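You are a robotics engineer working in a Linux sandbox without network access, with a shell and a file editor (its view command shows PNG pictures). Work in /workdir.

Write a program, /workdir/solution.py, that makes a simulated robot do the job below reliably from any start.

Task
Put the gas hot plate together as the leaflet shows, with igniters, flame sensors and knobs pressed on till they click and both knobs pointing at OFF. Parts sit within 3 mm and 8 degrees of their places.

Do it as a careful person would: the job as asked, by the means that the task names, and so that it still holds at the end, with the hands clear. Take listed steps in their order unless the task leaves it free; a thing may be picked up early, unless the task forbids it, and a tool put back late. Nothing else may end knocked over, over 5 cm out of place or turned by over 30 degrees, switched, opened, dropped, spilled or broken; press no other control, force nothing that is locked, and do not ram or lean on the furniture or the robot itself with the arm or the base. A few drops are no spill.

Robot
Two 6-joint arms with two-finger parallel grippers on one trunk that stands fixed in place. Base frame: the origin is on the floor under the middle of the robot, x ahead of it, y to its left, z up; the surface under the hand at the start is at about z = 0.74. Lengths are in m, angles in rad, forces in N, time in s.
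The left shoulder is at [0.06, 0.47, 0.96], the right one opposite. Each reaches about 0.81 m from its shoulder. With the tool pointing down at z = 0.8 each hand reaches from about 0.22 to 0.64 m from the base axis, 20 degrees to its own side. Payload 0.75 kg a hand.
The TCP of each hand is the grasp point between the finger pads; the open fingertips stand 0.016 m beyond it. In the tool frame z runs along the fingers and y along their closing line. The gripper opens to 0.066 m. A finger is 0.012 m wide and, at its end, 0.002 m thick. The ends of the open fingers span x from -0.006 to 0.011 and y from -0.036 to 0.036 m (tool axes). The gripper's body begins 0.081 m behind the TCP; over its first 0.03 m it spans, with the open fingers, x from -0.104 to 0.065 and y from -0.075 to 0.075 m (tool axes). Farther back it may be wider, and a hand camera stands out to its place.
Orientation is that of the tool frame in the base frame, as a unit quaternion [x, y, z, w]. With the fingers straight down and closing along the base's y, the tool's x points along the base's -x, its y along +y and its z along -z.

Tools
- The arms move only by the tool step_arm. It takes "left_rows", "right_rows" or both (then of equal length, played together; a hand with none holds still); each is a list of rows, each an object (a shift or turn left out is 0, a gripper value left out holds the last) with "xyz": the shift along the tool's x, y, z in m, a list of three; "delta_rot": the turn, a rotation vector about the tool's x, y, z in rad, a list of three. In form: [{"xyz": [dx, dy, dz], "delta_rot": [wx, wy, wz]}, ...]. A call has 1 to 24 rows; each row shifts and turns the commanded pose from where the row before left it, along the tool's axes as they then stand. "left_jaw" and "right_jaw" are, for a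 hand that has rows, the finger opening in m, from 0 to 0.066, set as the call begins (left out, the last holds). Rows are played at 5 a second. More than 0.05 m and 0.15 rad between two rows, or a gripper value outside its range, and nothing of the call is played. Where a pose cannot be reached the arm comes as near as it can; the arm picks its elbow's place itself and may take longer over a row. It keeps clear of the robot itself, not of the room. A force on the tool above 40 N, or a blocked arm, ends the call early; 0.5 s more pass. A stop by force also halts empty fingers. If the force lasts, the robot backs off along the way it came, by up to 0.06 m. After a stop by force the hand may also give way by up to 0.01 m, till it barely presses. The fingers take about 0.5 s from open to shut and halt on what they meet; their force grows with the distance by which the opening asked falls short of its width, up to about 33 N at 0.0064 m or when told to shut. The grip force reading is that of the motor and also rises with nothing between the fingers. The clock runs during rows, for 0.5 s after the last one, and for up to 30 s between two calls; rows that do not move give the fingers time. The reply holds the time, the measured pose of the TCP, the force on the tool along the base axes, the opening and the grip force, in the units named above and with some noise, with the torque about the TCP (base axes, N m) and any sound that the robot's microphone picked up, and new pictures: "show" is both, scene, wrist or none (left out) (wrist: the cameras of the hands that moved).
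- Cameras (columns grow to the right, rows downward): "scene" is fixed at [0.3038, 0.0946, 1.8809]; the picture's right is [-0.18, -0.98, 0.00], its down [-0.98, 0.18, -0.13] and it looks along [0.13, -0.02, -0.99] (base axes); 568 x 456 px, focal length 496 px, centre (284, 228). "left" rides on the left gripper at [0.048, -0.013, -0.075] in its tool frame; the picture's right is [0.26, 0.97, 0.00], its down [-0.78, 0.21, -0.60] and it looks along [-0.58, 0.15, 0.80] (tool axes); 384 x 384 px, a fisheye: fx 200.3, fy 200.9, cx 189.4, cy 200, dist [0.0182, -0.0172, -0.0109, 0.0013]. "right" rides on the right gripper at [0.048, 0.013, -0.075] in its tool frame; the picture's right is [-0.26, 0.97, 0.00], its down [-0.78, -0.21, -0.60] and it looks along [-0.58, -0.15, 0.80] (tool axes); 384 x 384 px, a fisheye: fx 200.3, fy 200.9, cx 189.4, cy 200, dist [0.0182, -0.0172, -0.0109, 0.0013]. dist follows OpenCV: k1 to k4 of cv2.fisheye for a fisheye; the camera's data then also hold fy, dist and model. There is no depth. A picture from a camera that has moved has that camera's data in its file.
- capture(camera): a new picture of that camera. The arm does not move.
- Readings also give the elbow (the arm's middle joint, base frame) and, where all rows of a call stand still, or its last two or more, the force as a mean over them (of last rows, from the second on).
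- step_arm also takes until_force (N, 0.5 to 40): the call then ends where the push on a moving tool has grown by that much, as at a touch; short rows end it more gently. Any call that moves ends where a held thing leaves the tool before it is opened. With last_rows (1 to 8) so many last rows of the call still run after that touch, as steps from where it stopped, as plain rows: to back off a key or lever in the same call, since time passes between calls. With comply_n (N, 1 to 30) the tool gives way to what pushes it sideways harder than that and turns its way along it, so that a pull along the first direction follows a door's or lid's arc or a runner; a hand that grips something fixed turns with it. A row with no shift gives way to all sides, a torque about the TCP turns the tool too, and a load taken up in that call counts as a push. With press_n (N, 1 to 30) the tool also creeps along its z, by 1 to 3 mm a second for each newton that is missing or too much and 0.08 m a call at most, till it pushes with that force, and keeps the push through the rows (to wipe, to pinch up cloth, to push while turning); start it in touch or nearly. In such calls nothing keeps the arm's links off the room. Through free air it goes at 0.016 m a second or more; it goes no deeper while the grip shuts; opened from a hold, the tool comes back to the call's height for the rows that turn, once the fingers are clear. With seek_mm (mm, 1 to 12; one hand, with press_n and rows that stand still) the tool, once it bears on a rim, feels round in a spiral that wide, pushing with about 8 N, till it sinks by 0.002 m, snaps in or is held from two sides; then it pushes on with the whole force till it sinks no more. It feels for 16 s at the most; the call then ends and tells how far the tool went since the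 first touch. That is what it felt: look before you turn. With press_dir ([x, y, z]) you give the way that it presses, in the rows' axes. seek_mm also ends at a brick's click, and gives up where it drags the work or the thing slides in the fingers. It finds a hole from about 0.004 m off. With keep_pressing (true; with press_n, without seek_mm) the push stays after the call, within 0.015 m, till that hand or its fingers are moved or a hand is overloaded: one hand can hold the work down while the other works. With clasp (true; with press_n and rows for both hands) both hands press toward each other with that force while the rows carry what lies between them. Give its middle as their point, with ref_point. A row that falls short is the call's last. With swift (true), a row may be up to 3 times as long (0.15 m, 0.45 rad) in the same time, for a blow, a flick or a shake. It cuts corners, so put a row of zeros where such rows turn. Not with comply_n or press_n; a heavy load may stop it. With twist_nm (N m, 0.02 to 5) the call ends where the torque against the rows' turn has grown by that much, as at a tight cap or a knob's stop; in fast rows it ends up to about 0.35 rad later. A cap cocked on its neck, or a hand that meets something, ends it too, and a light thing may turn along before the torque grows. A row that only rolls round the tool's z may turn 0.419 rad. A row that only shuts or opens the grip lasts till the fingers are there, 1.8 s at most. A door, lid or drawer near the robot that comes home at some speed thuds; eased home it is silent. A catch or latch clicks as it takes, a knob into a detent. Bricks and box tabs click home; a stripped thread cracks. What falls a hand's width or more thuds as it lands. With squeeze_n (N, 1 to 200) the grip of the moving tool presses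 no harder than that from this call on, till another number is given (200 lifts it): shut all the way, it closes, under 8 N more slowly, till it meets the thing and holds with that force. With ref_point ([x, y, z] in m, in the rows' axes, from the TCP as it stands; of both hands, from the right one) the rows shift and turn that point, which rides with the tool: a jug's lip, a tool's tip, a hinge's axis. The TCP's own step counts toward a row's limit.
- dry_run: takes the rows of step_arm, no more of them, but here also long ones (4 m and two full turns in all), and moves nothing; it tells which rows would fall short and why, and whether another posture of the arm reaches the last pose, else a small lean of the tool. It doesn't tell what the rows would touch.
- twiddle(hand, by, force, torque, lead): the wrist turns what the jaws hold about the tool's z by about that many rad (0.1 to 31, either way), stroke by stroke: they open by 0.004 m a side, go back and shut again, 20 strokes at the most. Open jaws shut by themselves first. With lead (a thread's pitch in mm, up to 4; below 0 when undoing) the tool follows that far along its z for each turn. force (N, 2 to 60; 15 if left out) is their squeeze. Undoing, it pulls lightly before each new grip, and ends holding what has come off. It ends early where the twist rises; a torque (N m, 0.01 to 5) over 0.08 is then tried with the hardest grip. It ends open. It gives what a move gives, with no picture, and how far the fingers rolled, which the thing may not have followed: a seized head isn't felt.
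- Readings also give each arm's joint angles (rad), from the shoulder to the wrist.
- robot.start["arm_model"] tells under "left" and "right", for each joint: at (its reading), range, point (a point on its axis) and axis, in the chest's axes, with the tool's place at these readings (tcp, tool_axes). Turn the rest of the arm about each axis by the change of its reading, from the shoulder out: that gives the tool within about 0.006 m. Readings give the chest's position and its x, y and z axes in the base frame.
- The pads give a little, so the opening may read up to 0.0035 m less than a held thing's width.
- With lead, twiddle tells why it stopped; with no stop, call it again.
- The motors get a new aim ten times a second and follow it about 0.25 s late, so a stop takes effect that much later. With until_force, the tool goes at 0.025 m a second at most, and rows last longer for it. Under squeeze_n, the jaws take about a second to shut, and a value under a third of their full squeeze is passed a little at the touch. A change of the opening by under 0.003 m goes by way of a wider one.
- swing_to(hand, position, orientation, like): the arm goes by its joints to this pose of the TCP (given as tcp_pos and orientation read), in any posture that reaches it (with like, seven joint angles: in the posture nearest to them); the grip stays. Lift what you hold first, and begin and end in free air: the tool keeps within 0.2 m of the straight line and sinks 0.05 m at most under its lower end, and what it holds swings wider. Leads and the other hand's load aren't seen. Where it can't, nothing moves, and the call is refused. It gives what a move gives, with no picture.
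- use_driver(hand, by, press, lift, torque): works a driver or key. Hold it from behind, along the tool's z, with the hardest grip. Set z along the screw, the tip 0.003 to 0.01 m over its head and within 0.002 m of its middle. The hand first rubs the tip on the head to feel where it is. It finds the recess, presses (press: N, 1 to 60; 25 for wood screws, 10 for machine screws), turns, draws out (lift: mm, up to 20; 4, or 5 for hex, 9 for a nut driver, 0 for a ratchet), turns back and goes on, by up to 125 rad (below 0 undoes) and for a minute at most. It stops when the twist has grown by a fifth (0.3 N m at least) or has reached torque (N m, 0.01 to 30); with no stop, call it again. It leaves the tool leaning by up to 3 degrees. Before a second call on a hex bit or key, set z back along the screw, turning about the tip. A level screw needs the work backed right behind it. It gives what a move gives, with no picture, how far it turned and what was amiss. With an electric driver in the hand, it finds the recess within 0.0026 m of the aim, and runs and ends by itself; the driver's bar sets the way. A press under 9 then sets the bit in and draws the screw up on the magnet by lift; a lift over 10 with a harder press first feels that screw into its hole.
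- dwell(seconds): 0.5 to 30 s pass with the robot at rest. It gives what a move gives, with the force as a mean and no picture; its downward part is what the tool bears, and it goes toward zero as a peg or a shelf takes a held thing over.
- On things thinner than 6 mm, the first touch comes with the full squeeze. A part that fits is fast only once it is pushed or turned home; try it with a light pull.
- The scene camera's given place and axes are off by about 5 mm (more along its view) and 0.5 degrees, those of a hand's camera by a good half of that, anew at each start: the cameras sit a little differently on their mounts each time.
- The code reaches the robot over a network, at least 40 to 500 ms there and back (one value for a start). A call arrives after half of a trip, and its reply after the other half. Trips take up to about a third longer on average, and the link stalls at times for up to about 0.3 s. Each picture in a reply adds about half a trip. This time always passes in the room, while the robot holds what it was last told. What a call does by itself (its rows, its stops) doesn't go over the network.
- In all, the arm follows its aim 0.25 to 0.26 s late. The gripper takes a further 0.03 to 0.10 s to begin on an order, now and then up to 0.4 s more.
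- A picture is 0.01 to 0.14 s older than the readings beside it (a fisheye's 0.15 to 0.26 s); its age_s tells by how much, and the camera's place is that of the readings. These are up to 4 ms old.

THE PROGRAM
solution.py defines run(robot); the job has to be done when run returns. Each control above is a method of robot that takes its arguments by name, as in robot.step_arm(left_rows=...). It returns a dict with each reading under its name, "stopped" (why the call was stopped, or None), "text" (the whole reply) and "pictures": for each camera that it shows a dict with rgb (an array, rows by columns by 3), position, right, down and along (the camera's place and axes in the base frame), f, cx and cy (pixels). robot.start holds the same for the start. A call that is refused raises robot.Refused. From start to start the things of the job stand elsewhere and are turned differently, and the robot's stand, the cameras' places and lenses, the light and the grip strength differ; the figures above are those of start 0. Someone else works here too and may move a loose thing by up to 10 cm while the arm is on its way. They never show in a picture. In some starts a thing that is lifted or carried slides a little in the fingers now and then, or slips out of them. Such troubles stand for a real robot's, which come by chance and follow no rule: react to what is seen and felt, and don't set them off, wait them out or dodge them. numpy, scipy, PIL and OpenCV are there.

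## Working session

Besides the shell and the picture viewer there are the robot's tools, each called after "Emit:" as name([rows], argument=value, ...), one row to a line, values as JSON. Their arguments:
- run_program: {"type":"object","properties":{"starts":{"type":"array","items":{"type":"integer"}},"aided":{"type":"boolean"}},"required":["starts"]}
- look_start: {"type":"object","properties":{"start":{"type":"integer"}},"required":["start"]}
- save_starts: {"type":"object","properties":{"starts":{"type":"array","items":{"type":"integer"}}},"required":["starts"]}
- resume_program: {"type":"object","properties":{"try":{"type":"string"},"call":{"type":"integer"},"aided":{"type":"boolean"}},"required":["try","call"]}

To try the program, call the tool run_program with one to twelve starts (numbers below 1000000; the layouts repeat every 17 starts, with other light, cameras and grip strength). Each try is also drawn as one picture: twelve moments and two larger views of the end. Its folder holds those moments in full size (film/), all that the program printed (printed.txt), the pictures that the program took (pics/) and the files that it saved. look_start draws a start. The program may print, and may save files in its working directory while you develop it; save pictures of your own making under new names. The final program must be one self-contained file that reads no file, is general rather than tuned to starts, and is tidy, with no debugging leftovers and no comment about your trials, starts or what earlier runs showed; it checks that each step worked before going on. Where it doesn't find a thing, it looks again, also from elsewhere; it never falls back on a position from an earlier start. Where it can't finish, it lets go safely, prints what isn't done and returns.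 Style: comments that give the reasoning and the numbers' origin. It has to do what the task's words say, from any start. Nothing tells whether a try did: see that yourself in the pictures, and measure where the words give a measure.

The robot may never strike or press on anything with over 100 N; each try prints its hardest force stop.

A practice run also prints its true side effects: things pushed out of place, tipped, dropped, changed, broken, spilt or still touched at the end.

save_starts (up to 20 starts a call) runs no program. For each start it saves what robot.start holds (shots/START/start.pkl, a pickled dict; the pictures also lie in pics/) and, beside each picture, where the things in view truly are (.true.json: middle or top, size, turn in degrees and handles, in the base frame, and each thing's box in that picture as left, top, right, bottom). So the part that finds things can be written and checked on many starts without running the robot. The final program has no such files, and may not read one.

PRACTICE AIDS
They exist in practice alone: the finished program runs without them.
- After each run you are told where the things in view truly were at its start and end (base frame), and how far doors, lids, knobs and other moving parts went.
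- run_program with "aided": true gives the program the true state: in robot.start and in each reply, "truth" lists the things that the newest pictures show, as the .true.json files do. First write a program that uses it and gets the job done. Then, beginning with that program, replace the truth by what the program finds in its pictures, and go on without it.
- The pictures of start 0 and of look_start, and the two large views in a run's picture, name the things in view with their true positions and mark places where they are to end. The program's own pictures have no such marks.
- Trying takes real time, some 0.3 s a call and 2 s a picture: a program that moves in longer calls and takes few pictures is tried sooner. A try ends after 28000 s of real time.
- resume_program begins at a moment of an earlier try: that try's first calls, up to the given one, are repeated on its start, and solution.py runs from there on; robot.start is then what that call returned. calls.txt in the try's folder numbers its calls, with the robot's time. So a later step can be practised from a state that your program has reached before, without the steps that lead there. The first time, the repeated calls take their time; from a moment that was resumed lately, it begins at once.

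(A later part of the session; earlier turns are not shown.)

```bash
cd /workdir; cat src/d_fit.py src/f_rig.py
```

```text
# ---------------------------------------------------------------- pictures and fitting

class View:
    """A picture with its lens. pose is the camera's; fingers masks the hand that bears it."""

    def __init__(self, picture):
        axes = np.array([picture['right'], picture['down'], picture['along']]).T
        self.read = frame(Rotation.from_matrix(axes).as_matrix(), picture['position'])
        self.pose, self.rgb = self.read, picture['rgb']
        self.focal = np.array([picture['f'], picture.get('fy', picture['f'])])
        self.centre = np.array([picture['cx'], picture['cy']]) - 0.5
        self.bends = np.r_[1, picture['dist']] if picture.get('model') == 'fisheye' else None
        self.clear = np.zeros(self.rgb.shape[:2], bool)
        self.clear[3:-3, 3:-3] = True
        if self.bends is not None:
            # A fisheye's picture is black beyond about 212 px and smeared just inside that.
            rows, columns = np.indices(self.clear.shape)
            self.clear &= np.hypot(columns - self.centre[0], rows - self.centre[1]) < 208
        self.lens, self.hand, self._slopes = self.clear.copy(), None, {}

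    def pixels(self, points):
        """Projects points that are given in the camera's frame."""
        if self.bends is None:
            return points[..., :2] / np.maximum(points[..., 2:], 1e-3) * self.focal + self.centre
        r = np.maximum(np.hypot(points[..., 0], points[..., 1]), 1e-9)
        angle = np.minimum(np.arctan2(r, points[..., 2]), 1.5)
        bent = angle * np.polyval(self.bends[::-1], angle * angle)
        return points[..., :2] * (bent / r)[..., None] * self.focal + self.centre

    def project(self, points):
        return self.pixels(at(inv(self.pose), points))

    def shows(self, uv):
        index = np.clip(np.rint(uv).astype(int), 0, np.array(self.clear.shape[::-1]) - 1)
        return self.clear[index[..., 1], index[..., 0]]

    def slopes(self, blur):
        """Colour gradients, scaled so that a clean edge reads about as high as its step."""
        if blur not in self._slopes:
            smooth = cv2.GaussianBlur(self.rgb.astype(np.float32), (0, 0), blur)
            smooth *= 1.25 * np.hypot(blur, 0.9)
            self._slopes[blur] = cv2.Sobel(smooth, -1, 1, 0, ksize=1), cv2.Sobel(smooth, -1, 0, 1, ksize=1)
        return self._slopes[blur]


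def sample(image, uv):
    uv = uv.astype(np.float32)
    return cv2.remap(image, uv[..., 0], uv[..., 1], cv2.INTER_LINEAR, borderMode=cv2.BORDER_REPLICATE)


def unhidden(points, eye, things):
    """Which points no thing, a (shape, pose), hides from the eye."""
    seen = np.ones(len(points), bool)
    for shape, pose in things:
        back = inv(pose)
        for solid in shape:
            if seen.any():
                seen[seen] = ~solid.hides(at(back, points[seen]), at(back, eye))
    return seen


class Edges:
    """The outline of a shape at a pose, as far as one view shows it, some pixels apart."""

    def __init__(self, view, shape, pose, others, gap):
        self.view, eye = view, at(inv(pose), pos(view.pose))
        runs = [run for solid in shape
                for run in solid.outline(eye, gap * norm(eye - solid.centre) / view.focal[0])]
        points, tangents, normals, tones = map(np.concatenate, zip(*runs))
        uv = view.project(at(pose, points))
        keep = view.shows(uv)
        # Lifted a little off their solid, so that they don't hide themselves.
        keep[keep] = unhidden(at(pose, (points + 0.15 * MM * normals)[keep]), pos(view.pose),
                              [(shape, pose), *others])
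        self.share, self.count = keep.mean(), int(keep.sum())
        self.points, self.tones, self.uv = points[keep], tones[keep], uv[keep]
        self.along = unit(view.project(at(pose, self.points + 1e-5 * tangents[keep])) - self.uv)
        across = self.along[:, ::-1] * [1, -1]
        outward = view.project(at(pose, self.points + 1e-5 * normals[keep])) - self.uv
        self.out = across * np.where((outward * across).sum(1) < 0, -1, 1)[:, None]

    def contrast(self, uv, blur):
        """The step in the expected tone across and along the outline, at rows of pixels."""
        gx, gy = (sample(slope, uv) for slope in self.view.slopes(blur))
        across, along = (gx * d[:, None, :1] + gy * d[:, None, 1:] for d in (self.out, self.along))
        tone, plain = TONES[self.tones][:, None], (self.tones == ANY)[:, None]
        return (np.where(plain, 0.58 * np.linalg.norm(across, axis=-1), -(across * tone).sum(-1)),
                np.where(plain, 0.58 * np.linalg.norm(along, axis=-1), np.abs((along * tone).sum(-1))))

    def motion(self, pose, pivot):
        """The pixels at a pose, and how they move with a shift and a turn about the pivot."""
        points = at(pose, self.points)
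        uv = self.view.project(points)
        slope = np.stack([(self.view.project(points + 1e-5 * axis) - uv) / 1e-5 for axis in (X, Y, Z)], -1)
        return uv, np.concatenate([slope, np.cross((points - pivot)[:, None], slope)], -1)

    def measure(self, span):
        """Finds each point's edge within span pixels, preferring strong and near ones."""
        steps = np.arange(-span - 1, span + 1.01, 0.5)
        uv = self.uv[:, None] + steps[:, None] * self.out[:, None]
        across, along = np.mean([self.contrast(uv + k * self.along[:, None], 0.7) for k in (-.8, .8)], 0)
        inner = across[:, 1:-1]
        peaks = (inner >= across[:, :-2]) & (inner > across[:, 2:]) & (inner > 1.3 * along[:, 1:-1])
        merit = peaks * np.sqrt(np.maximum(inner, 0)) * np.exp(-(steps[1:-1] / span) ** 2)
        best = merit.argmax(1) + 1
        a, b, c = (across[np.arange(self.count), best + k] for k in (-1, 0, 1))
        offset = steps[best] + 0.25 * np.clip((a - c) / np.minimum(a - 2 * b + c, -1e-6), -1, 1)
        self.found = self.uv + self.out * offset[:, None]
        # Grain makes steps of a few grey levels; one of 10 counts half.
        self.weight = (merit.max(1) > 0) * b * b / (b * b + 100)


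class Fit:
    """Fits a shape's pose to views, starting from a guess with a covariance about a pivot."""

    def __init__(self, views, shape, guess, cov, others=(), pivot=None):
        self.views, self.shape, self.others = views, shape, others
        self.guess = self.pose = guess
        self.cov, self.information = cov, np.linalg.inv(cov)
        self.pivot = pos(guess) if pivot is None else pivot
        self.quality = self.support = self.share = 0.0
        self.merit = -np.inf    # ranks rival fits: outline found, less outline missed

    def edges(self, gap):
        edges = [Edges(view, self.shape, self.pose, self.others, gap) for view in self.views]
        return [e for e in edges if e.count]

    def offset(self):
        """Shift of the pivot and turn from the guess to the fitted pose."""
        change = self.pose @ inv(self.guess)
        return np.r_[at(change, self.pivot) - self.pivot, rvec(change)]

    def doubt(self):
        """How many pixels the outline may lie off its guess."""
        root = np.linalg.cholesky(self.cov)
        slopes = [e.motion(self.pose, self.pivot)[1] @ root for e in self.edges(10)]
        return np.sqrt(np.median((np.vstack(slopes) ** 2).sum((1, 2)))) if slopes else 0.0

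    def search(self, tries=400, steps=12):
        """Random search, narrowing on the best tries while the pictures get sharper."""
        random, cov, prior = np.random.default_rng(0), self.cov, np.linalg.inv(self.cov)
        best = self.offset()[None]
        for step in range(steps):
            if step % 4 == 0:
                edges, centre = self.edges(5), self.offset()
                motions = [e.motion(self.pose, self.pivot + centre[:3]) for e in edges]
                if not edges:
                    break
            root = np.linalg.cholesky(cov + 1e-4 * self.cov)
            poses = np.vstack([best, best.mean(0) + random.standard_normal((tries, 6)) @ root.T])
            score = -0.5 * ((poses @ prior) * poses).sum(1)
            for e, (uv, slope) in zip(edges, motions):
                scatter = np.sqrt(np.median(((slope @ root) ** 2).sum((1, 2))))
                blur = min(blur for blur in (1.2, 2, 3, 4.5, 7) if blur == 7 or blur > scatter / 3)
                across, along = e.contrast(uv[:, None] + (slope @ (poses - centre).T).transpose(0, 2, 1), blur)
                step_height = np.maximum(across - 0.7 * along, 0)
                score += (step_height / (step_height + 20) - 0.2).sum(0)
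            best = poses[np.argsort(-score)[:tries // 16]]
            cov = 1.3 * np.cov(best.T)
            self.pose, self.merit = about(best[0], self.pivot) @ self.guess, score.max()
        return self

    def settle(self, spans=(4, 3, 2, 1.5)):
        """Robust least squares on the nearest edges. quality is the share of them that fit."""
        prior = np.linalg.inv(self.cov)
        for span in spans:
            edges = self.edges(2.5)
            for e in edges:
                e.measure(span)
            for _ in range(3):
                offset = self.offset()
                pivot, self.information, pull = self.pivot + offset[:3], prior.copy(), -prior @ offset
                self.support = 0.0
                for e in edges:
                    uv, slope = e.motion(self.pose, pivot)
                    miss = ((e.found - uv) * e.out).sum(1)
                    slope = np.einsum('ij,ijk->ik', e.out, slope)
                    weight = e.weight / (1 + (miss / (0.45 * span)) ** 2) ** 2
                    self.information += slope.T @ (slope * weight[:, None])
                    pull += slope.T @ (weight * miss)
                    self.support += (e.weight * (np.abs(miss) < 1.2)).sum()
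                self.pose = about(np.linalg.solve(self.information, pull), pivot) @ self.pose
            count = sum(e.count for e in edges)
            self.quality, self.merit = self.support / max(1, count), self.support - 0.5 * count
            self.share = max([e.share for e in edges], default=0.0)
        return self


# ---------------------------------------------------------------- calibration

class Rig:
    """A Kalman filter for the arms' and cameras' errors and the places of case and board.

    Every picture is fitted to the outlines of the case, the mat and the fingers. Fixed joint
    zeros, base pose, camera mount and sag then explain the readings to about 1 mm; what is
    left goes into a shift of the hand that fades as the arm moves on.
    """

    ARMS = {'left': slice(0, 26), 'right': slice(26, 52)}
    SCENE, CASE, BOARD = slice(52, 58), slice(58, 61), slice(61, 64)
    REST = np.array([0.8 * MM] * 3 + [0.17 * DEG] * 3)

    def __init__(self, robot):
        self.robot, self.state = robot, np.zeros(64)
        # The task gives 2 to 6 degrees for the hands and 5 mm and 0.5 degrees for the cameras.
        arm = np.r_[[0.02] * 3, [0.045] * 3, [0.005] * 3, [0.008] * 3, [0.0035] * 3, [0.004] * 3,
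                    0.03, 0.03, self.REST]
        self.cov = np.diag(np.r_[arm, arm, 0.005, 0.005, 0.015, [0.009] * 3, np.ones(6)] ** 2)
        self.arms = {side: Arm(robot, side, self.state[part]) for side, part in self.ARMS.items()}

    def forget(self, part, deviations):
        self.cov[part, :] = self.cov[:, part] = 0
        self.cov[part, part] = np.diag(np.square(deviations))

    @property
    def case(self):
        x, y, yaw = self.state[self.CASE]
        return frame(rot(Z * yaw), (x, y, CASE_Z))

    @property
    def board(self):
        x, y, yaw = self.state[self.BOARD]
        return frame(rot(Z * yaw), (x, y, BOARD_Z))

    def camera(self, view):
        if view.hand is None:
            return moved(view.read, self.state[self.SCENE])
        return view.hand.pose_at(view.q) @ view.hand.mount

    def observe(self, view, shape, place, others=(), least=0.45, pixels=25):
        """Fits a shape that stands at place() and learns from the fit if it is good."""
        view.pose, guess = self.camera(view), place()
        slopes = np.zeros((6, len(self.state)))
        for i, value in enumerate(self.state.copy()):
            self.state[i] += 1e-6
            change = view.pose @ inv(self.camera(view)) @ place() @ inv(guess)
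            self.state[i] = value
            slopes[:, i] = between(view.pose, change @ view.pose) / 1e-6
        cov = slopes @ self.cov @ slopes.T + spread(0.02, 0.01)
        fit = Fit([view], shape, guess, cov, others, pos(view.pose))
        doubt = fit.doubt()
        if doubt > 1.5:
            fit.search()
        fit.settle((3, 2, 1.5))
        if fit.quality < least or fit.support < pixels:
            return None
        gain = self.cov @ slopes.T @ np.linalg.inv(cov)
        self.state += gain @ fit.offset()
        self.cov -= gain @ (cov - np.linalg.inv(fit.information)) @ gain.T
        view.pose = self.camera(view)
        return fit

    def view(self, arm):
        """The arm's newest picture, at the camera pose that the filter expects."""
        view = View(arm.reply['pictures'][arm.side])
        view.hand, view.q, view.jaw = arm, arm.q, arm.jaw
        rest = slice(self.ARMS[arm.side].stop - 6, self.ARMS[arm.side].stop)
        kept, arm.seen_at = 0.9 * np.exp(-norm(arm.q - arm.seen_at) / 0.8), arm.q
        self.state[rest] *= kept
        self.cov[rest] *= kept
        self.cov[:, rest] *= kept
        self.cov[rest, rest] += np.diag(self.REST ** 2) * (1 - kept ** 2)
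        view.pose = self.camera(view)
        return view

    def mask_fingers(self, view):
        mask, t = np.zeros(view.clear.shape, np.uint8), np.linspace(0, 1, 7)[:, None, None, None]
        for solid in fingers(view.jaw):
            chords = (solid.corners[:, None] * t + solid.corners * (1 - t)).reshape(-1, 3)
            uv = view.pixels(at(inv(view.hand.mount), chords))
            cv2.fillConvexPoly(mask, cv2.convexHull(np.rint(uv).astype(np.int32)), 1)
        view.clear &= cv2.dilate(mask, np.ones((5, 5), np.uint8)) == 0
        view.clear[368:] = False    # the gripper's body
```

```bash
cd /workdir; cat src/g_find.py src/h_plan.py; cat dev/rec.py dev/load.py dev/mk.sh dev/x4.py
```

```text
# ---------------------------------------------------------------- finding things

def grid(low, high, pitch, z=0.0):
    x, y = np.meshgrid(np.arange(low[0], high[0], pitch), np.arange(low[1], high[1], pitch), indexing='ij')
    return np.dstack([x, y, np.full_like(x, z)])


def log_colours(view, points):
    """In logarithms, differences between places don't depend on exposure or colour cast."""
    uv = view.project(points)
    return np.log(sample(view.rgb.astype(np.float32), uv) + 8), view.shows(uv)


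def beyond(points, pose, half):
    """How far points lie outside a rectangle, seen from above; below zero inside."""
    return (np.abs(at(inv(pose), points)[..., :2]) - half).max(-1)


def floor_under(points, rig):
    return np.select([beyond(points, rig.case, CASE_HALF) < 0, beyond(points, rig.board, BOARD_HALF) < 0],
                     [CASE_Z, BOARD_Z], TABLE_Z)


def find_rectangle(view, z, half, tone, around, reach):
    """x, y and yaw at which a rectangle's inside has most more of a tone than its outside."""
    pitch = 4 * MM
    points = grid(around - 0.7, around + 0.7, pitch, z)
    image, seen = log_colours(view, points)
    image = image @ TONES[tone]
    image = np.clip(image, *np.percentile(image[seen], (50, 96)))
    image = (image - image.min()) * seen
    near = np.abs(points[..., :2] - around).max(-1) < reach
    offsets, best = grid([-0.48] * 2, [0.481] * 2, pitch), (-np.inf,)
    for yaw in np.arange(-30, 31, 2) * DEG:
        outside = beyond(offsets, turn(Z * yaw), half)
        inner, outer = (-0.03 < outside) & (outside < 0), (0 < outside) & (outside < 0.03)
        score = np.where(near, cv2.filter2D(image, -1, inner / inner.sum() - outer / outer.sum()), -1)
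        best = max(best, (score.max(), *points.reshape(-1, 3)[score.argmax(), :2], yaw))
    return np.array(best[1:])


# Brightness, red over green and green over blue, as logarithms of the ratio to the mat's.
COLOUR_AXES = np.array([[1 / 3, 1, 0], [1 / 3, -1, 1], [1 / 3, 0, -1]], np.float32)
COLOURS = {ANY: ((0.2, 0.24, -0.11), (2, 0.12, 0.15)), DARK: ((-0.6, 0.25, -0.12), (0.6, 0.1, 0.12)),
           LIGHT: ((0.65, 0.21, -0.1), (0.35, 0.1, 0.12)), BRASS: ((-0.1, 0.42, 0.68), (0.8, 0.2, 0.35)),
           COPPER: ((-0.35, 0.52, 0.25), (0.5, 0.2, 0.25))}


class Overview:
    """Views blended into one picture from above, in colours relative to the mat's."""

    PITCH = 2 * MM

    def __init__(self, rig, views, height):
        self.points = at(rig.board, grid((-0.25, -0.60), (0.32, 0.50), self.PITCH))
        floor = floor_under(self.points, rig)
        self.points[..., 2] = np.maximum(floor, BOARD_Z) + height
        total, self.weight = np.zeros(self.points.shape, np.float32), np.full(floor.shape, 1e-6, np.float32)
        for view in views:
            colours, seen = log_colours(view, self.points)
            seen[seen] = unhidden(self.points[seen], pos(view.pose), [(CASE[:2], rig.case)])
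            mat = seen & (floor == BOARD_Z)
            if mat.sum() > 500:
                # Near, steep views count most; each fades out toward its borders.
                sight = pos(view.pose) - self.points
                sharpness = view.focal[0] * MM * sight[..., 2] / (sight * sight).sum(-1)
                fade = cv2.distanceTransform(seen.astype(np.uint8), cv2.DIST_L2, 3).clip(0, 8) / 8
                weight = (fade ** 2 * sharpness ** 3 * (1 if view.hand else 0.1)).astype(np.float32)
                total += (colours - np.median(colours[mat], 0)) * weight[..., None]
                self.weight += weight
        self.image = total / self.weight[..., None]

    def score(self, kind):
        """How well a round patch of the kind's colour stands out on nearly all sides."""
        body, *around = (radius * MM / self.PITCH for radius in kind.radii)
        image = cv2.GaussianBlur(self.image, (0, 0), 0.7) @ COLOUR_AXES
        mean, deviation = COLOURS[kind.tone]
        likely = np.exp(-0.5 * (((image - mean) / deviation) ** 2).sum(-1)) * (self.weight > 1e-4)
        steps = []
        for angle in evenly(16):
            def slid(picture, radius):
                way = np.c_[np.eye(2), radius * np.array([np.cos(angle), np.sin(angle)])]
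                return cv2.warpAffine(picture.astype(np.float32), way, picture.shape[1::-1])
            own = slid(image, body)
            step = np.min([np.linalg.norm(own - slid(image, radius), axis=-1) for radius in around], 0)
            steps.append(slid(likely, body) * step / (step + 0.2))
        return np.sort(steps, 0)[2:9].mean(0)


class Part:
    def __init__(self, kind, pose):
        self.kind, self.pose, self.seat = kind, pose, None

    @property
    def middle(self):
        return at(self.pose, self.kind.middle)


class Bench:
    """What lies where."""

    def __init__(self, rig):
        self.rig, self.parts = rig, []
        self.mishaps = []    # the arms and holds that have failed with the present part

    def near(self, point, reach, but=None):
        """The case and the parts that may hide something around a point."""
        case = CASE if beyond(point, self.rig.case, CASE_HALF) < 0 else CASE[:2]
        return [(case, self.rig.case)] + [(part.kind.shape, part.pose) for part in self.parts if part is not but
                                          and norm(part.middle - point) < reach + part.kind.radius]

    def gap_under(self, kind, pose):
        dots = at(pose, kind.dots)
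        return (dots[:, 2] - floor_under(dots, self.rig)).min()

    def lowered(self, kind, axes, point):
        pose = frame(axes, point) @ shift(-kind.middle)
        return shift(-Z * self.gap_under(kind, pose)) @ pose

    def spot(self, kind, views, point, but=None):
        """The best fit near a point, among all the ways in which the kind can lie."""
        views = [view for view in views if view.shows(view.project(point))]
        views = sorted(views, key=lambda view: norm(pos(view.pose) - point) / view.focal[0])[:3]
        if not views:
            return Fit(views, kind.shape, shift(point), np.eye(6))
        others, finalists = self.near(point, kind.radius + 0.03, but), []
        for lean in kind.leans:
            cov = spread((4, 4, 3), (9, 9, 10)) if lean else spread((4, 4, 1.5), (1, 1, 10))
            fits = []
            for toward, yaw in itertools.product(evenly(12 if lean > 1 else 6 if lean else 1), kind.yaws):
                pose = self.lowered(kind, rot(rot(Z * toward) @ Y * lean) @ rot(Z * yaw), point)
                fits.append(Fit(views[:2], kind.shape, pose, cov, others, at(pose, kind.middle)).search(128, 4))
            for fit in sorted(fits, key=lambda fit: -fit.merit)[:3]:
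                fit.views = views
                fit.search().settle()
                fit.merit -= 0.5 * (self.gap_under(kind, fit.pose) / (1.5 * MM)) ** 2 + 3 * (lean > 0)
                finalists.append(fit)
        return max(finalists, key=lambda fit: fit.merit)

    def find(self, views):
        """Looks for all parts that are missing, the large ones first."""
        overviews = [Overview(self.rig, views, height * MM) for height in (-4, 8, 20)]
        points = overviews[1].points
        for kind in sorted(LEAFLET_ORDER, key=lambda kind: (kind.tone != BRASS, -kind.radius)):
            missing = len(kind.seats) - sum(part.kind is kind for part in self.parts)
            if not missing:
                continue
            score = np.max([overview.score(kind) for overview in overviews], 0) * self.free(points)
            peaks = (score == ndimage.maximum_filter(score, 11)) & (score > max(0.1, 0.5 * score.max()))
            order = np.argsort(-score[peaks])[:missing + 2]
            fits = [self.spot(kind, views, point) for point in points[peaks][order]]
            # From afar a pin has little outline, so its colour has to count too.
            for fit, _ in sorted(zip(fits, score[peaks][order]), key=lambda pair: -pair[0].merit - 100 * pair[1]):
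                if missing and fit.quality > 0.25 and self.free(at(fit.pose, kind.middle)):
                    self.parts.append(Part(kind, fit.pose))
                    missing -= 1

    def free(self, points, but=None):
        """Which places are on the table and not taken by a known part."""
        x, y, _ = np.moveaxis(at(inv(self.rig.board), points), -1, 0)
        free = (x > TABLE_FRONT) & (y < TABLE_LEFT)
        for part in self.parts:
            if part is not but:
                free &= np.linalg.norm((points - part.middle)[..., :2], axis=-1) > part.kind.radius
        return free


# ---------------------------------------------------------------- planning

def way_out(tool):
    """Upward, as far as the open fingers allow: square to their closing line."""
    return unit(Z - tool[:3, 1] * tool[2, 1])


def squared_up(kind, pose):
    """A round part's frame may be turned at will; this one makes its y level, if it leans."""
    if not kind.round:
        return pose
    ahead = pose[:3, :3].T @ (-Z if lean_of(pose) > 10 * DEG else X)
    return pose @ turn(Z * np.arctan2(ahead[1], ahead[0]))


class Planner:
    """Chooses arm, hold and place for moving one part. Costs are infinite for what can't be."""

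    # The joints' ends with a margin, an elbow that stays bent and a wrist that never lines up
    # with the forearm: there the rows would swing the arm round.
    LOW = np.array([-1.8, -1.2, 0.55, -2.3, 0.27, -2.92])
    HIGH = np.array([1.8, 1.18, 2.65, 2.3, 2.08, 2.92])

    def __init__(self, bench, part):
        self.bench, self.part, self.rig = bench, part, bench.rig
        self.dots = np.vstack([at(self.rig.case, CASE_DOTS)]
                              + [at(other.pose, other.kind.dots) for other in bench.parts if other is not part])

    def strain(self, arm, tool):
        cost = 0.0
        for rise in (0, max(0.05, 0.92 - tool[2, 3])):
            q = arm.joints_for(shift(Z * rise) @ tool)
            room = np.minimum(q - self.LOW, self.HIGH - q)
            if room.min() < 0:
                return np.inf
            cost += ((1 - room / 0.3).clip(0) ** 2).sum() + 0.15 * q[3] ** 2 + 0.05 * q[5] ** 2
        return cost

    def gaps(self, tool, jaw, dots):
        """How near the wedges, and the rest of the hand, come to anything."""
        solids, local = fingers(jaw) + BODY, at(inv(tool), dots)
        for group, own in zip((solids[:2], solids[2:]), hand_dots(jaw)):
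            near = local[((local > own.min(0) - 0.02) & (local < own.max(0) + 0.02)).all(1)]
            gap = min(solid.distance(near) for solid in group)
            for bulk, pose in ((CASE_BULK, self.rig.case), (BOARD_BULK, self.rig.board), (ROOM_BULK, EYE)):
                placed = at(inv(pose) @ tool, own)
                gap = min(gap, *(solid.distance(placed) for solid in bulk))
            yield gap

    def crowding(self, tool, jaw, pose):
        """The cost of the open hand at a part with this pose, and on its way out."""
        dots = np.vstack([self.dots, at(pose, self.part.kind.dots)])
        dots = dots[np.linalg.norm(dots - pos(tool), axis=1) < 0.2]
        worst = 0.0
        for out in (0, 0.012, 0.03):
            tips, rest = self.gaps(shift(way_out(tool) * out) @ tool, jaw, dots)
            if tips < 0.5 * MM or rest < 2 * MM:
                return np.inf
            worst = max(worst, 3 * max(0, 1 - tips / 0.005) ** 2 + 4 * max(0, 1 - rest / 0.018) ** 2)
        return worst

    def reach(self, arm, hold, jaw, pose, bound=np.inf):
        """Cost and tool pose for the best of the part's turns; hold is the tool in its frame."""
        tools = [pose @ each @ hold for each in self.part.kind.turns]
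        # With the closing line level, the fingers meet the part together.
        strains = [self.strain(arm, tool) + 3 * tool[2, 1] ** 2 for tool in tools]
        best = np.inf, None
        for i in np.argsort(strains):
            if strains[i] >= min(best[0], bound):
                break
            cost = strains[i] + self.crowding(tools[i], jaw, pose)
            if cost < best[0]:
                best = cost, tools[i]
        return best

    def grasps(self, pose):
        """All ways to take the part at a pose, the cheapest first."""
        pose, grasps = squared_up(self.part.kind, pose), []
        for arm, hold in itertools.product(self.rig.arms.values(), self.part.kind.holds):
            cost, tool = self.reach(arm, hold.pose, hold.jaw, pose)
            if tool is not None:
                grasps.append(Move(cost + hold.cost + self.bench.mishaps.count((arm, hold)), arm, hold, tool))
        return sorted(grasps, key=lambda grasp: grasp.cost)

    def move(self, grasps, end, bound=np.inf):
        """The best of the grasps with which the part can be set down at a pose."""
        best = Move(bound)
        for grasp in grasps:
            if grasp.cost < best.cost:
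                cost = self.reach(grasp.arm, grasp.hold.pose, grasp.hold.jaw, end, best.cost - grasp.cost)[0]
                if grasp.cost + cost < best.cost:
                    best = grasp._replace(cost=grasp.cost + cost)
        return best

    def spots(self, arm):
        """Free, flat places, first those where the arm can take the part with any tilt."""
        kind, rig = self.part.kind, self.rig
        points = at(rig.board, grid(-BOARD_HALF, BOARD_HALF, 0.01).reshape(-1, 3))
        points[:, 2] = floor_under(points, rig)
        standing = np.vstack([self.dots[self.dots[:, 2] > CASE_Z + MM], self.dots[len(CASE_DOTS):],
                              at(rig.board, np.c_[PEGS, 0 * PEGS[:, 0]] * MM)])
        room = np.min([-beyond(points, rig.board, BOARD_HALF) - 0.01, np.abs(beyond(points, rig.case, CASE_HALF)),
                       KDTree(standing[:, :2]).query(points[:, :2])[0]], 0) - kind.radius
        cost = (np.abs(np.hypot(*(points - arm.chain.shoulder)[:, :2].T) - 0.52) / 0.04
                + np.hypot(*(points - self.part.middle)[:, :2].T) / 0.1 - np.minimum(room, 0.025) / 0.01)
        cost[(room < 0.008) | ~self.bench.free(points, self.part)] = np.inf
        while np.isfinite(cost.min()):
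            point = points[cost.argmin()]
            cost[np.linalg.norm(points - point, axis=1) < 0.025] = np.inf
            yield frame(rot(Z * yaw_of(rig.case)), point)

    def route(self, seat):
        """The next move toward a seat: straight there, or to a spot for a better hold."""
        target, grasps = self.rig.case @ seat, self.grasps(self.part.pose)
        best = self.move(grasps, target)
        if best.cost > DETOUR and grasps:
            arm = min(self.rig.arms.values(), key=lambda arm: norm(pos(target) - arm.chain.shoulder))
            firsts = [self.move(grasps[:8], spot, best.cost - DETOUR / 2)._replace(spot=spot)
                      for spot in itertools.islice(self.spots(arm), 80)]
            # Setting down costs half a detour; spots further down the list cost a little more.
            for _, first in sorted(enumerate(firsts), key=lambda pair: pair[1].cost + 0.05 * pair[0])[:4]:
                if first.arm:
                    cost = first.cost + DETOUR / 2 + self.move(self.grasps(first.spot), target).cost
                    if cost < best.cost:
                        best = first._replace(cost=cost)
        return best


Move = collections.namedtuple('Move', 'cost arm hold tool spot', defaults=[None] * 4)
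DETOUR = 8      # beyond this cost, setting the part down for a new hold is worth a thought
CASE_DOTS = np.vstack([solid.dots() for solid in CASE[2:] + CASE_BULK])


@functools.lru_cache(16)
def hand_dots(jaw):
    solids = fingers(jaw) + BODY
    return [np.vstack([solid.dots() for solid in group]) for group in (solids[:2], solids[2:])]
import pickle,time,sys,traceback,io,os
np.set_printoptions(precision=1, suppress=True, linewidth=220)
class Recorder:
    def __init__(s,robot): s.r=robot;s.start=robot.start;s.Refused=robot.Refused;s.log=[];s.notes=[];s.out=open('trace.txt','w');s.job=None
    def __getattr__(s,name):
        def call(**kw):
            reply=getattr(s.r,name)(**kw);d=dict(reply)
            d['pictures']={k:{**p,'rgb':None} for k,p in reply.get('pictures',{}).items()}
            s.log.append((name,kw,d,''))
            e=extra(reply)
            if e: s.say('  !',*e)
            return reply
        return call
    def say(s,*a): print(len(s.log),*a,file=s.out,flush=True)
    def save(s): pickle.dump(({**s.start,'pictures':{}},s.log,s.notes),open('log.pkl','wb'))
def extra(r): return [l for l in r['text'].split('\n') if not l.startswith(('clock','left_','right_','chest','left joints','right joints','taken','stops so far'))]
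KINDS={k.name:k for k in LEAFLET_ORDER}
def mmdeg(x): return np.r_[x[:3]*1e3,x[3:]/DEG]
def tilt_of(hold): return np.arctan2(hold.pose[:2,2]@unit(hold.pose[:2,1]@[[0,-1],[1,0]]),-hold.pose[2,2])/DEG
def state(job):
    rig=job.rig;P=job.bench.parts
    def grip(g): return g and dict(part=P.index(g.part) if g.part in P else None,hold=g.part.kind.holds.index(g.move.hold),spot=g.move.spot,guess=g.guess,pose=g.pose,cov=g.cov)
    return dict(state=rig.state.copy(),cov=rig.cov.copy(),arm=job.arm and job.arm.side,parts=[(p.kind.name,p.pose,p.seat) for p in P],
        arms={h:dict(aim=a.aim,way=a.way,learned=a.learned.copy(),nominal_mount=a.nominal_mount,adrift=a.adrift,seen_at=a.seen_at,grip=grip(a.grip)) for h,a in rig.arms.items()})
def restore(job,s):
    rig=job.rig;rig.state[:]=s['state'];rig.cov[:]=s['cov'];job.arm=s['arm'] and rig.arms[s['arm']];job.bench.parts[:]=[]
    for name,pose,seat in s['parts']:
        p=Part(KINDS[name],pose);p.seat=None if seat is None else min(p.kind.seats,key=lambda t:norm(t-seat));job.bench.parts.append(p)
    for h,a in rig.arms.items():
        d=dict(s['arms'][h]);g=d.pop('grip');a.__dict__.update(d);a.grip=None
        if g and g['part'] is not None:
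            p=job.bench.parts[g['part']];a.grip=Grip(p,Move(0,a,p.kind.holds[g['hold']],None,g['spot']),g['guess']);a.grip.pose=g['pose'];a.grip.cov=g['cov']
def wrap_method(cls,name,after=None,before=None):
    f=getattr(cls,name)
    def g(self,*a,**k):
        if before: before(self,*a,**k)
        r=f(self,*a,**k)
        if after: after(self,r,*a,**k)
        return r
    setattr(cls,name,g)
def instrument(rec):
    say=rec.say;Q=[]
    wrap_method(Rig,'observe',lambda s,r,*a,**k:Q.append('-' if r is None else '%.2f'%r.quality))
    def looked(job,v):
        a=job.arm;g=a.grip;i=[i for i,l in enumerate(rec.log) if l[2]['text']==a.reply['text']][-1]+1
        rec.notes.append(('look',i,a.side,v.pose,state(job)));t=''
        if g:
            s=min(g.part.kind.seats,key=lambda s:norm(pos(job.rig.case@s)-pos(g.part.pose)));S=job.rig.case@s if g.move.spot is None else g.move.spot
            d=between(g.move.hold.pose@shift(PAD),inv(g.pose)@shift(PAD))
            t=f"grip {mmdeg(between(EYE,shift(-PAD)@g.pose@g.move.hold.pose@shift(PAD)))} n{len(g.views)} q{g.fit(g.views[-1:],g.pose,spread(.01,.01)).settle((1.5,)).quality:.2f} w{a.jaw*1e3:.1f}"
            if norm(pos(S)-pos(a.pose@g.pose))<.07: t+=f" miss {mmdeg(between(EYE,inv(S)@turned_like(g.part.kind,a.pose@g.pose,S)))}"
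        say(f'  look@{i}',*Q[-2:],t);Q.clear()
    wrap_method(Job,'look',looked)
    def spotted(b,f,kind,views,point,but=None):
        if but: say('  spot',kind.name,'q%.2f m%.0f'%(f.quality,f.merit),'lean %.0f'%(lean_of(f.pose)/DEG),mmdeg(between(but.pose,turned_like(kind,f.pose,but.pose))))
    wrap_method(Bench,'spot',spotted)
    wrap_method(Bench,'find',lambda b,r,*a,**k:say('found',' '.join(f"{p.kind.name[-6:]}{np.rint(at(inv(b.rig.board),p.middle)*1e3).astype(int)}{lean_of(p.pose)/DEG:.0f}" for p in b.parts if p.seat is None)))
    wrap_method(Planner,'route',lambda s,m,*a:say('route',s.part.kind.name,m.arm and m.arm.side,m.hold and 'tilt %.0f'%tilt_of(m.hold),'%.1f'%m.cost,'' if m.spot is None else at(inv(s.rig.board),pos(m.spot))*1e3,'' if m.arm is None else 'q '+str(m.arm.joints_for(m.tool))))
    n=[0]
    def eased(a,r,goal,*_,**k): say('  ease',len(rec.log)-n[0],r,between(goal,a.pose)[:3]*1e3)
    wrap_method(Arm,'ease',eased,lambda *a,**k:n.__setitem__(0,len(rec.log)))
    wrap_method(Arm,'travel',lambda a,r,goal,*_,**k:say('  travel',a.side,r,between(goal,a.pose)[:3]*1e3))
    wrap_method(Arm,'press',lambda a,r,goal,f,*_,**k:say('  press',f,r,between(goal,a.pose)[:3]*1e3,'pushed',(np.array(rec.log[-2][2][a.side+'_tcp_pos'])-pos(a.read))*1e3,'F',rec.log[-2][2][a.side+'_wrist_force'],a.reply[a.side+'_wrist_force']))
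    def inspected(job,f,part,*a,**k):
        S=job.rig.case@min(part.kind.seats,key=lambda s:norm(pos(job.rig.case@s)-pos(part.pose)))
        say('  inspect',part.kind.name,'q%.2f'%f.quality,mmdeg(between(EYE,inv(S)@turned_like(part.kind,part.pose,S))))
    wrap_method(Job,'inspect',inspected)
    def mounting(job,kind,seat):
        say('=== mount',kind.name,'%.0f'%(seat[1,3]*1e3),'cpu %.0f'%time.process_time(),'clock',job.arm.reply['clock'] if job.arm else '');rec.notes.append(('mount',len(rec.log),state(job)));rec.save()
    wrap_method(Job,'mount',None,mounting)
    init=Mishap.__init__
    def noted(s,*a): say('  MISHAP',*a);init(s,*a)
    Mishap.__init__=noted
def run(robot):
    rec=Recorder(robot);instrument(rec)
    try: main(rec)
    except Exception: traceback.print_exc(file=sys.stdout)
    rec.say('end cpu %.0f'%time.process_time());rec.save()
import glob
for f in sorted(glob.glob('/workdir/src/[a-z]*_*.py')): exec(open(f).read())
exec(open('/workdir/dev/tools.py').read())
def oldviews(run):
    start,log,notes=pickle.load(open(f'/workdir/runs/{run}/log.pkl','rb'));V={}
    class R: pass
    r=R();r.start=start;rig=Rig(r)
    order=[i for i,l in enumerate(log) if l[0]=='step_arm' and l[2]['pictures']]
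    for n in notes:
        if n[0]=='view':
            _,i,side,pose,tool,case,board=n
            if run.startswith('012'): i=order.pop(0)
            rep=log[i][2]
            if side not in rep['pictures']: continue
            A=rig.arms[side];A.note(rep);v=rig.view(A);A.nominal_mount=inv(tool)@pose;v.lens=v.clear.copy();rig.mask_fingers(v);v.pose=pose;v.tool=tool;v.case=case;v.board=board;v.side=side;V[i+1]=v
    return V
def zoom(v,p,mm,size=300,things=(),others=()):
    half=mm*MM/norm(pos(v.pose)-p)*200;sc=size/2/half
    c=v.project(np.array(p));M=np.array([[sc,0,size/2-sc*c[0]],[0,sc,size/2-sc*c[1]]])
    im=cv2.warpAffine(v.rgb[:,:,::-1],M,(size,size),flags=cv2.INTER_CUBIC)
    im=(255*(im/255.)**0.7).astype(np.uint8)
    for shape,T in things:
        for u in Edges(v,shape,T,others,2.0).uv: cv2.circle(im,tuple(np.rint((M@[*u,1])*16).astype(int)),14,(0,0,255),-1,cv2.LINE_AA,4)
    return np.ascontiguousarray(im[::-1,::-1]) if v.bends is not None else im
def survey_views(run):
    start,log,notes=pickle.load(open(f'/workdir/runs/{run}/log.pkl','rb'));V=oldviews(run)
    class R: pass
    r=R();r.start=start;rig=Rig(r);s=[n for n in notes if n[0]=='snap'][-1][2];rig.state[:]=s['state'];rig.cov[:]=s['cov']
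    vs=[v for k,v in sorted(V.items()) if v.tool[2,3]>0.9]
    for v in vs: v.pose=rig.board@inv(v.board)@v.pose
    sc=View([l for l in log if l[0]=='capture'][0][2]['pictures']['scene']);sc.pose=rig.camera(sc)
    return rig,vs+[sc],start['truth']
import json
SHORT={'chrome drip ring':'drip ring','large burner head':'large head','small burner head':'small head','large burner cap':'large cap','small burner cap':'small cap','iron grate':'grate','copper flame sensor':'flame sensor','white igniter':'igniter','burner knob':'knob'}
def layout(n):
    """true parts in the board's frame: (name, centre, tilt, yaw)"""
    n%=17;L=[t for f in glob.glob(f'/workdir/shots/{n}/pics/*.true.json') for t in json.load(open(f))['things']]
    for r in glob.glob(f'/workdir/runs/012_start{n}'):
        for l in pickle.load(open(r+'/log.pkl','rb'))[1]: L+=l[2].get('truth',[])
    T={(t['name'],round(t['centre'][0],2),round(t['centre'][1],2)):t for t in L}
    b=[t for t in T.values() if 'board' in t['name']][0]['centre']
    return [(SHORT[t['name']],np.array(t['centre'])-[b[0],b[1],BOARD_Z],t['tilt'],t['yaw']) for k,t in sorted(T.items()) if t['name'] in SHORT],np.array(b)
SURV=(0,1,3,6,7,8,10,13,16)
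class R_: pass
def loadrun(run):
    d=glob.glob(f'/workdir/runs/{run}*')[0];start,log,notes=pickle.load(open(d+'/log.pkl','rb'));return d,start,log,notes
def motions(run):
    """per call: side, commanded joints per row, joints before, joints after, kw"""
    d,start,log,notes=loadrun(run);out=[];aim={};q={}
    ch={h:Chain(start,h) for h in ('left','right')}
    def read(rep,h):
        T=frame(Rotation.from_quat(rep[h+'_orientation']).as_matrix(),rep[h+'_tcp_pos']);return T,ch[h].joints(T,np.array(rep[h+'_joint angles'])[Chain.REAL]*ch[h].signs)
    for i,(name,kw,rep,_) in enumerate(log):
        if name=='swing_to': h=kw['hand'];aim[h]=frame(Rotation.from_quat(kw['orientation']).as_matrix(),kw['position']);q[h]=read(rep,h)[1]
        if name=='step_arm':
            h='left' if 'left_rows' in kw else 'right';C=[ch[h].joints(aim[h],q[h])]
            for r in kw[h+'_rows']:
                aim[h]=aim[h]@frame(rot(r.get('delta_rot',[0,0,0])),r['xyz']);C.append(ch[h].joints(aim[h],C[-1]))
            T,qq=read(rep,h);out.append((i+1,h,np.array(C),q[h],qq,rep,ch[h]));q[h]=qq
            if rep['stopped']: aim[h]=T
    return out
#!/bin/bash
cd /workdir; cat src/[a-z]*_*.py dev/rec.py "$@" > solution.py; python3 -m py_compile solution.py
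def main(robot):
    job=Job(robot);rig=job.rig
    for arm in rig.arms.values(): arm.swing(arm.joints_for(job.parking(arm)))
    for arm in rig.arms.values():
        job.use(arm);p=np.array([.53,.09*np.sign(arm.chain.shoulder[1]),.90]);arm.travel(frame(pointing(arm.heading_to(p),.35),p),.9,rest=2)
        c=arm.chain.joints(arm.aim,arm.q)
        def go(d,rest=0):
            c[:]+=d;arm.play(arm.rows_to(arm.chain.pose(c))+[STILL]*rest)
        s=np.array([1,1,1,2,2,2.])*1e-3
        go(s*20);go(0);go(0);go(0)
        for k in range(10): go(s)
        go(0);go(0);go(-s*[0,30,5,0,0,0])
        for k in range(20): go(-s*[1,2,1,1,1,1])
        go(0);go(0);go(s*[0,30,5,0,0,0])
        for k in range(20): go(s*[1,2,1,1,1,1])
        for k in range(4): go(-s*[14,70,30,14,14,14]);go(0);go(0,8);go(s*[14,70,30,14,14,14]);go(0);go(0,8)
```

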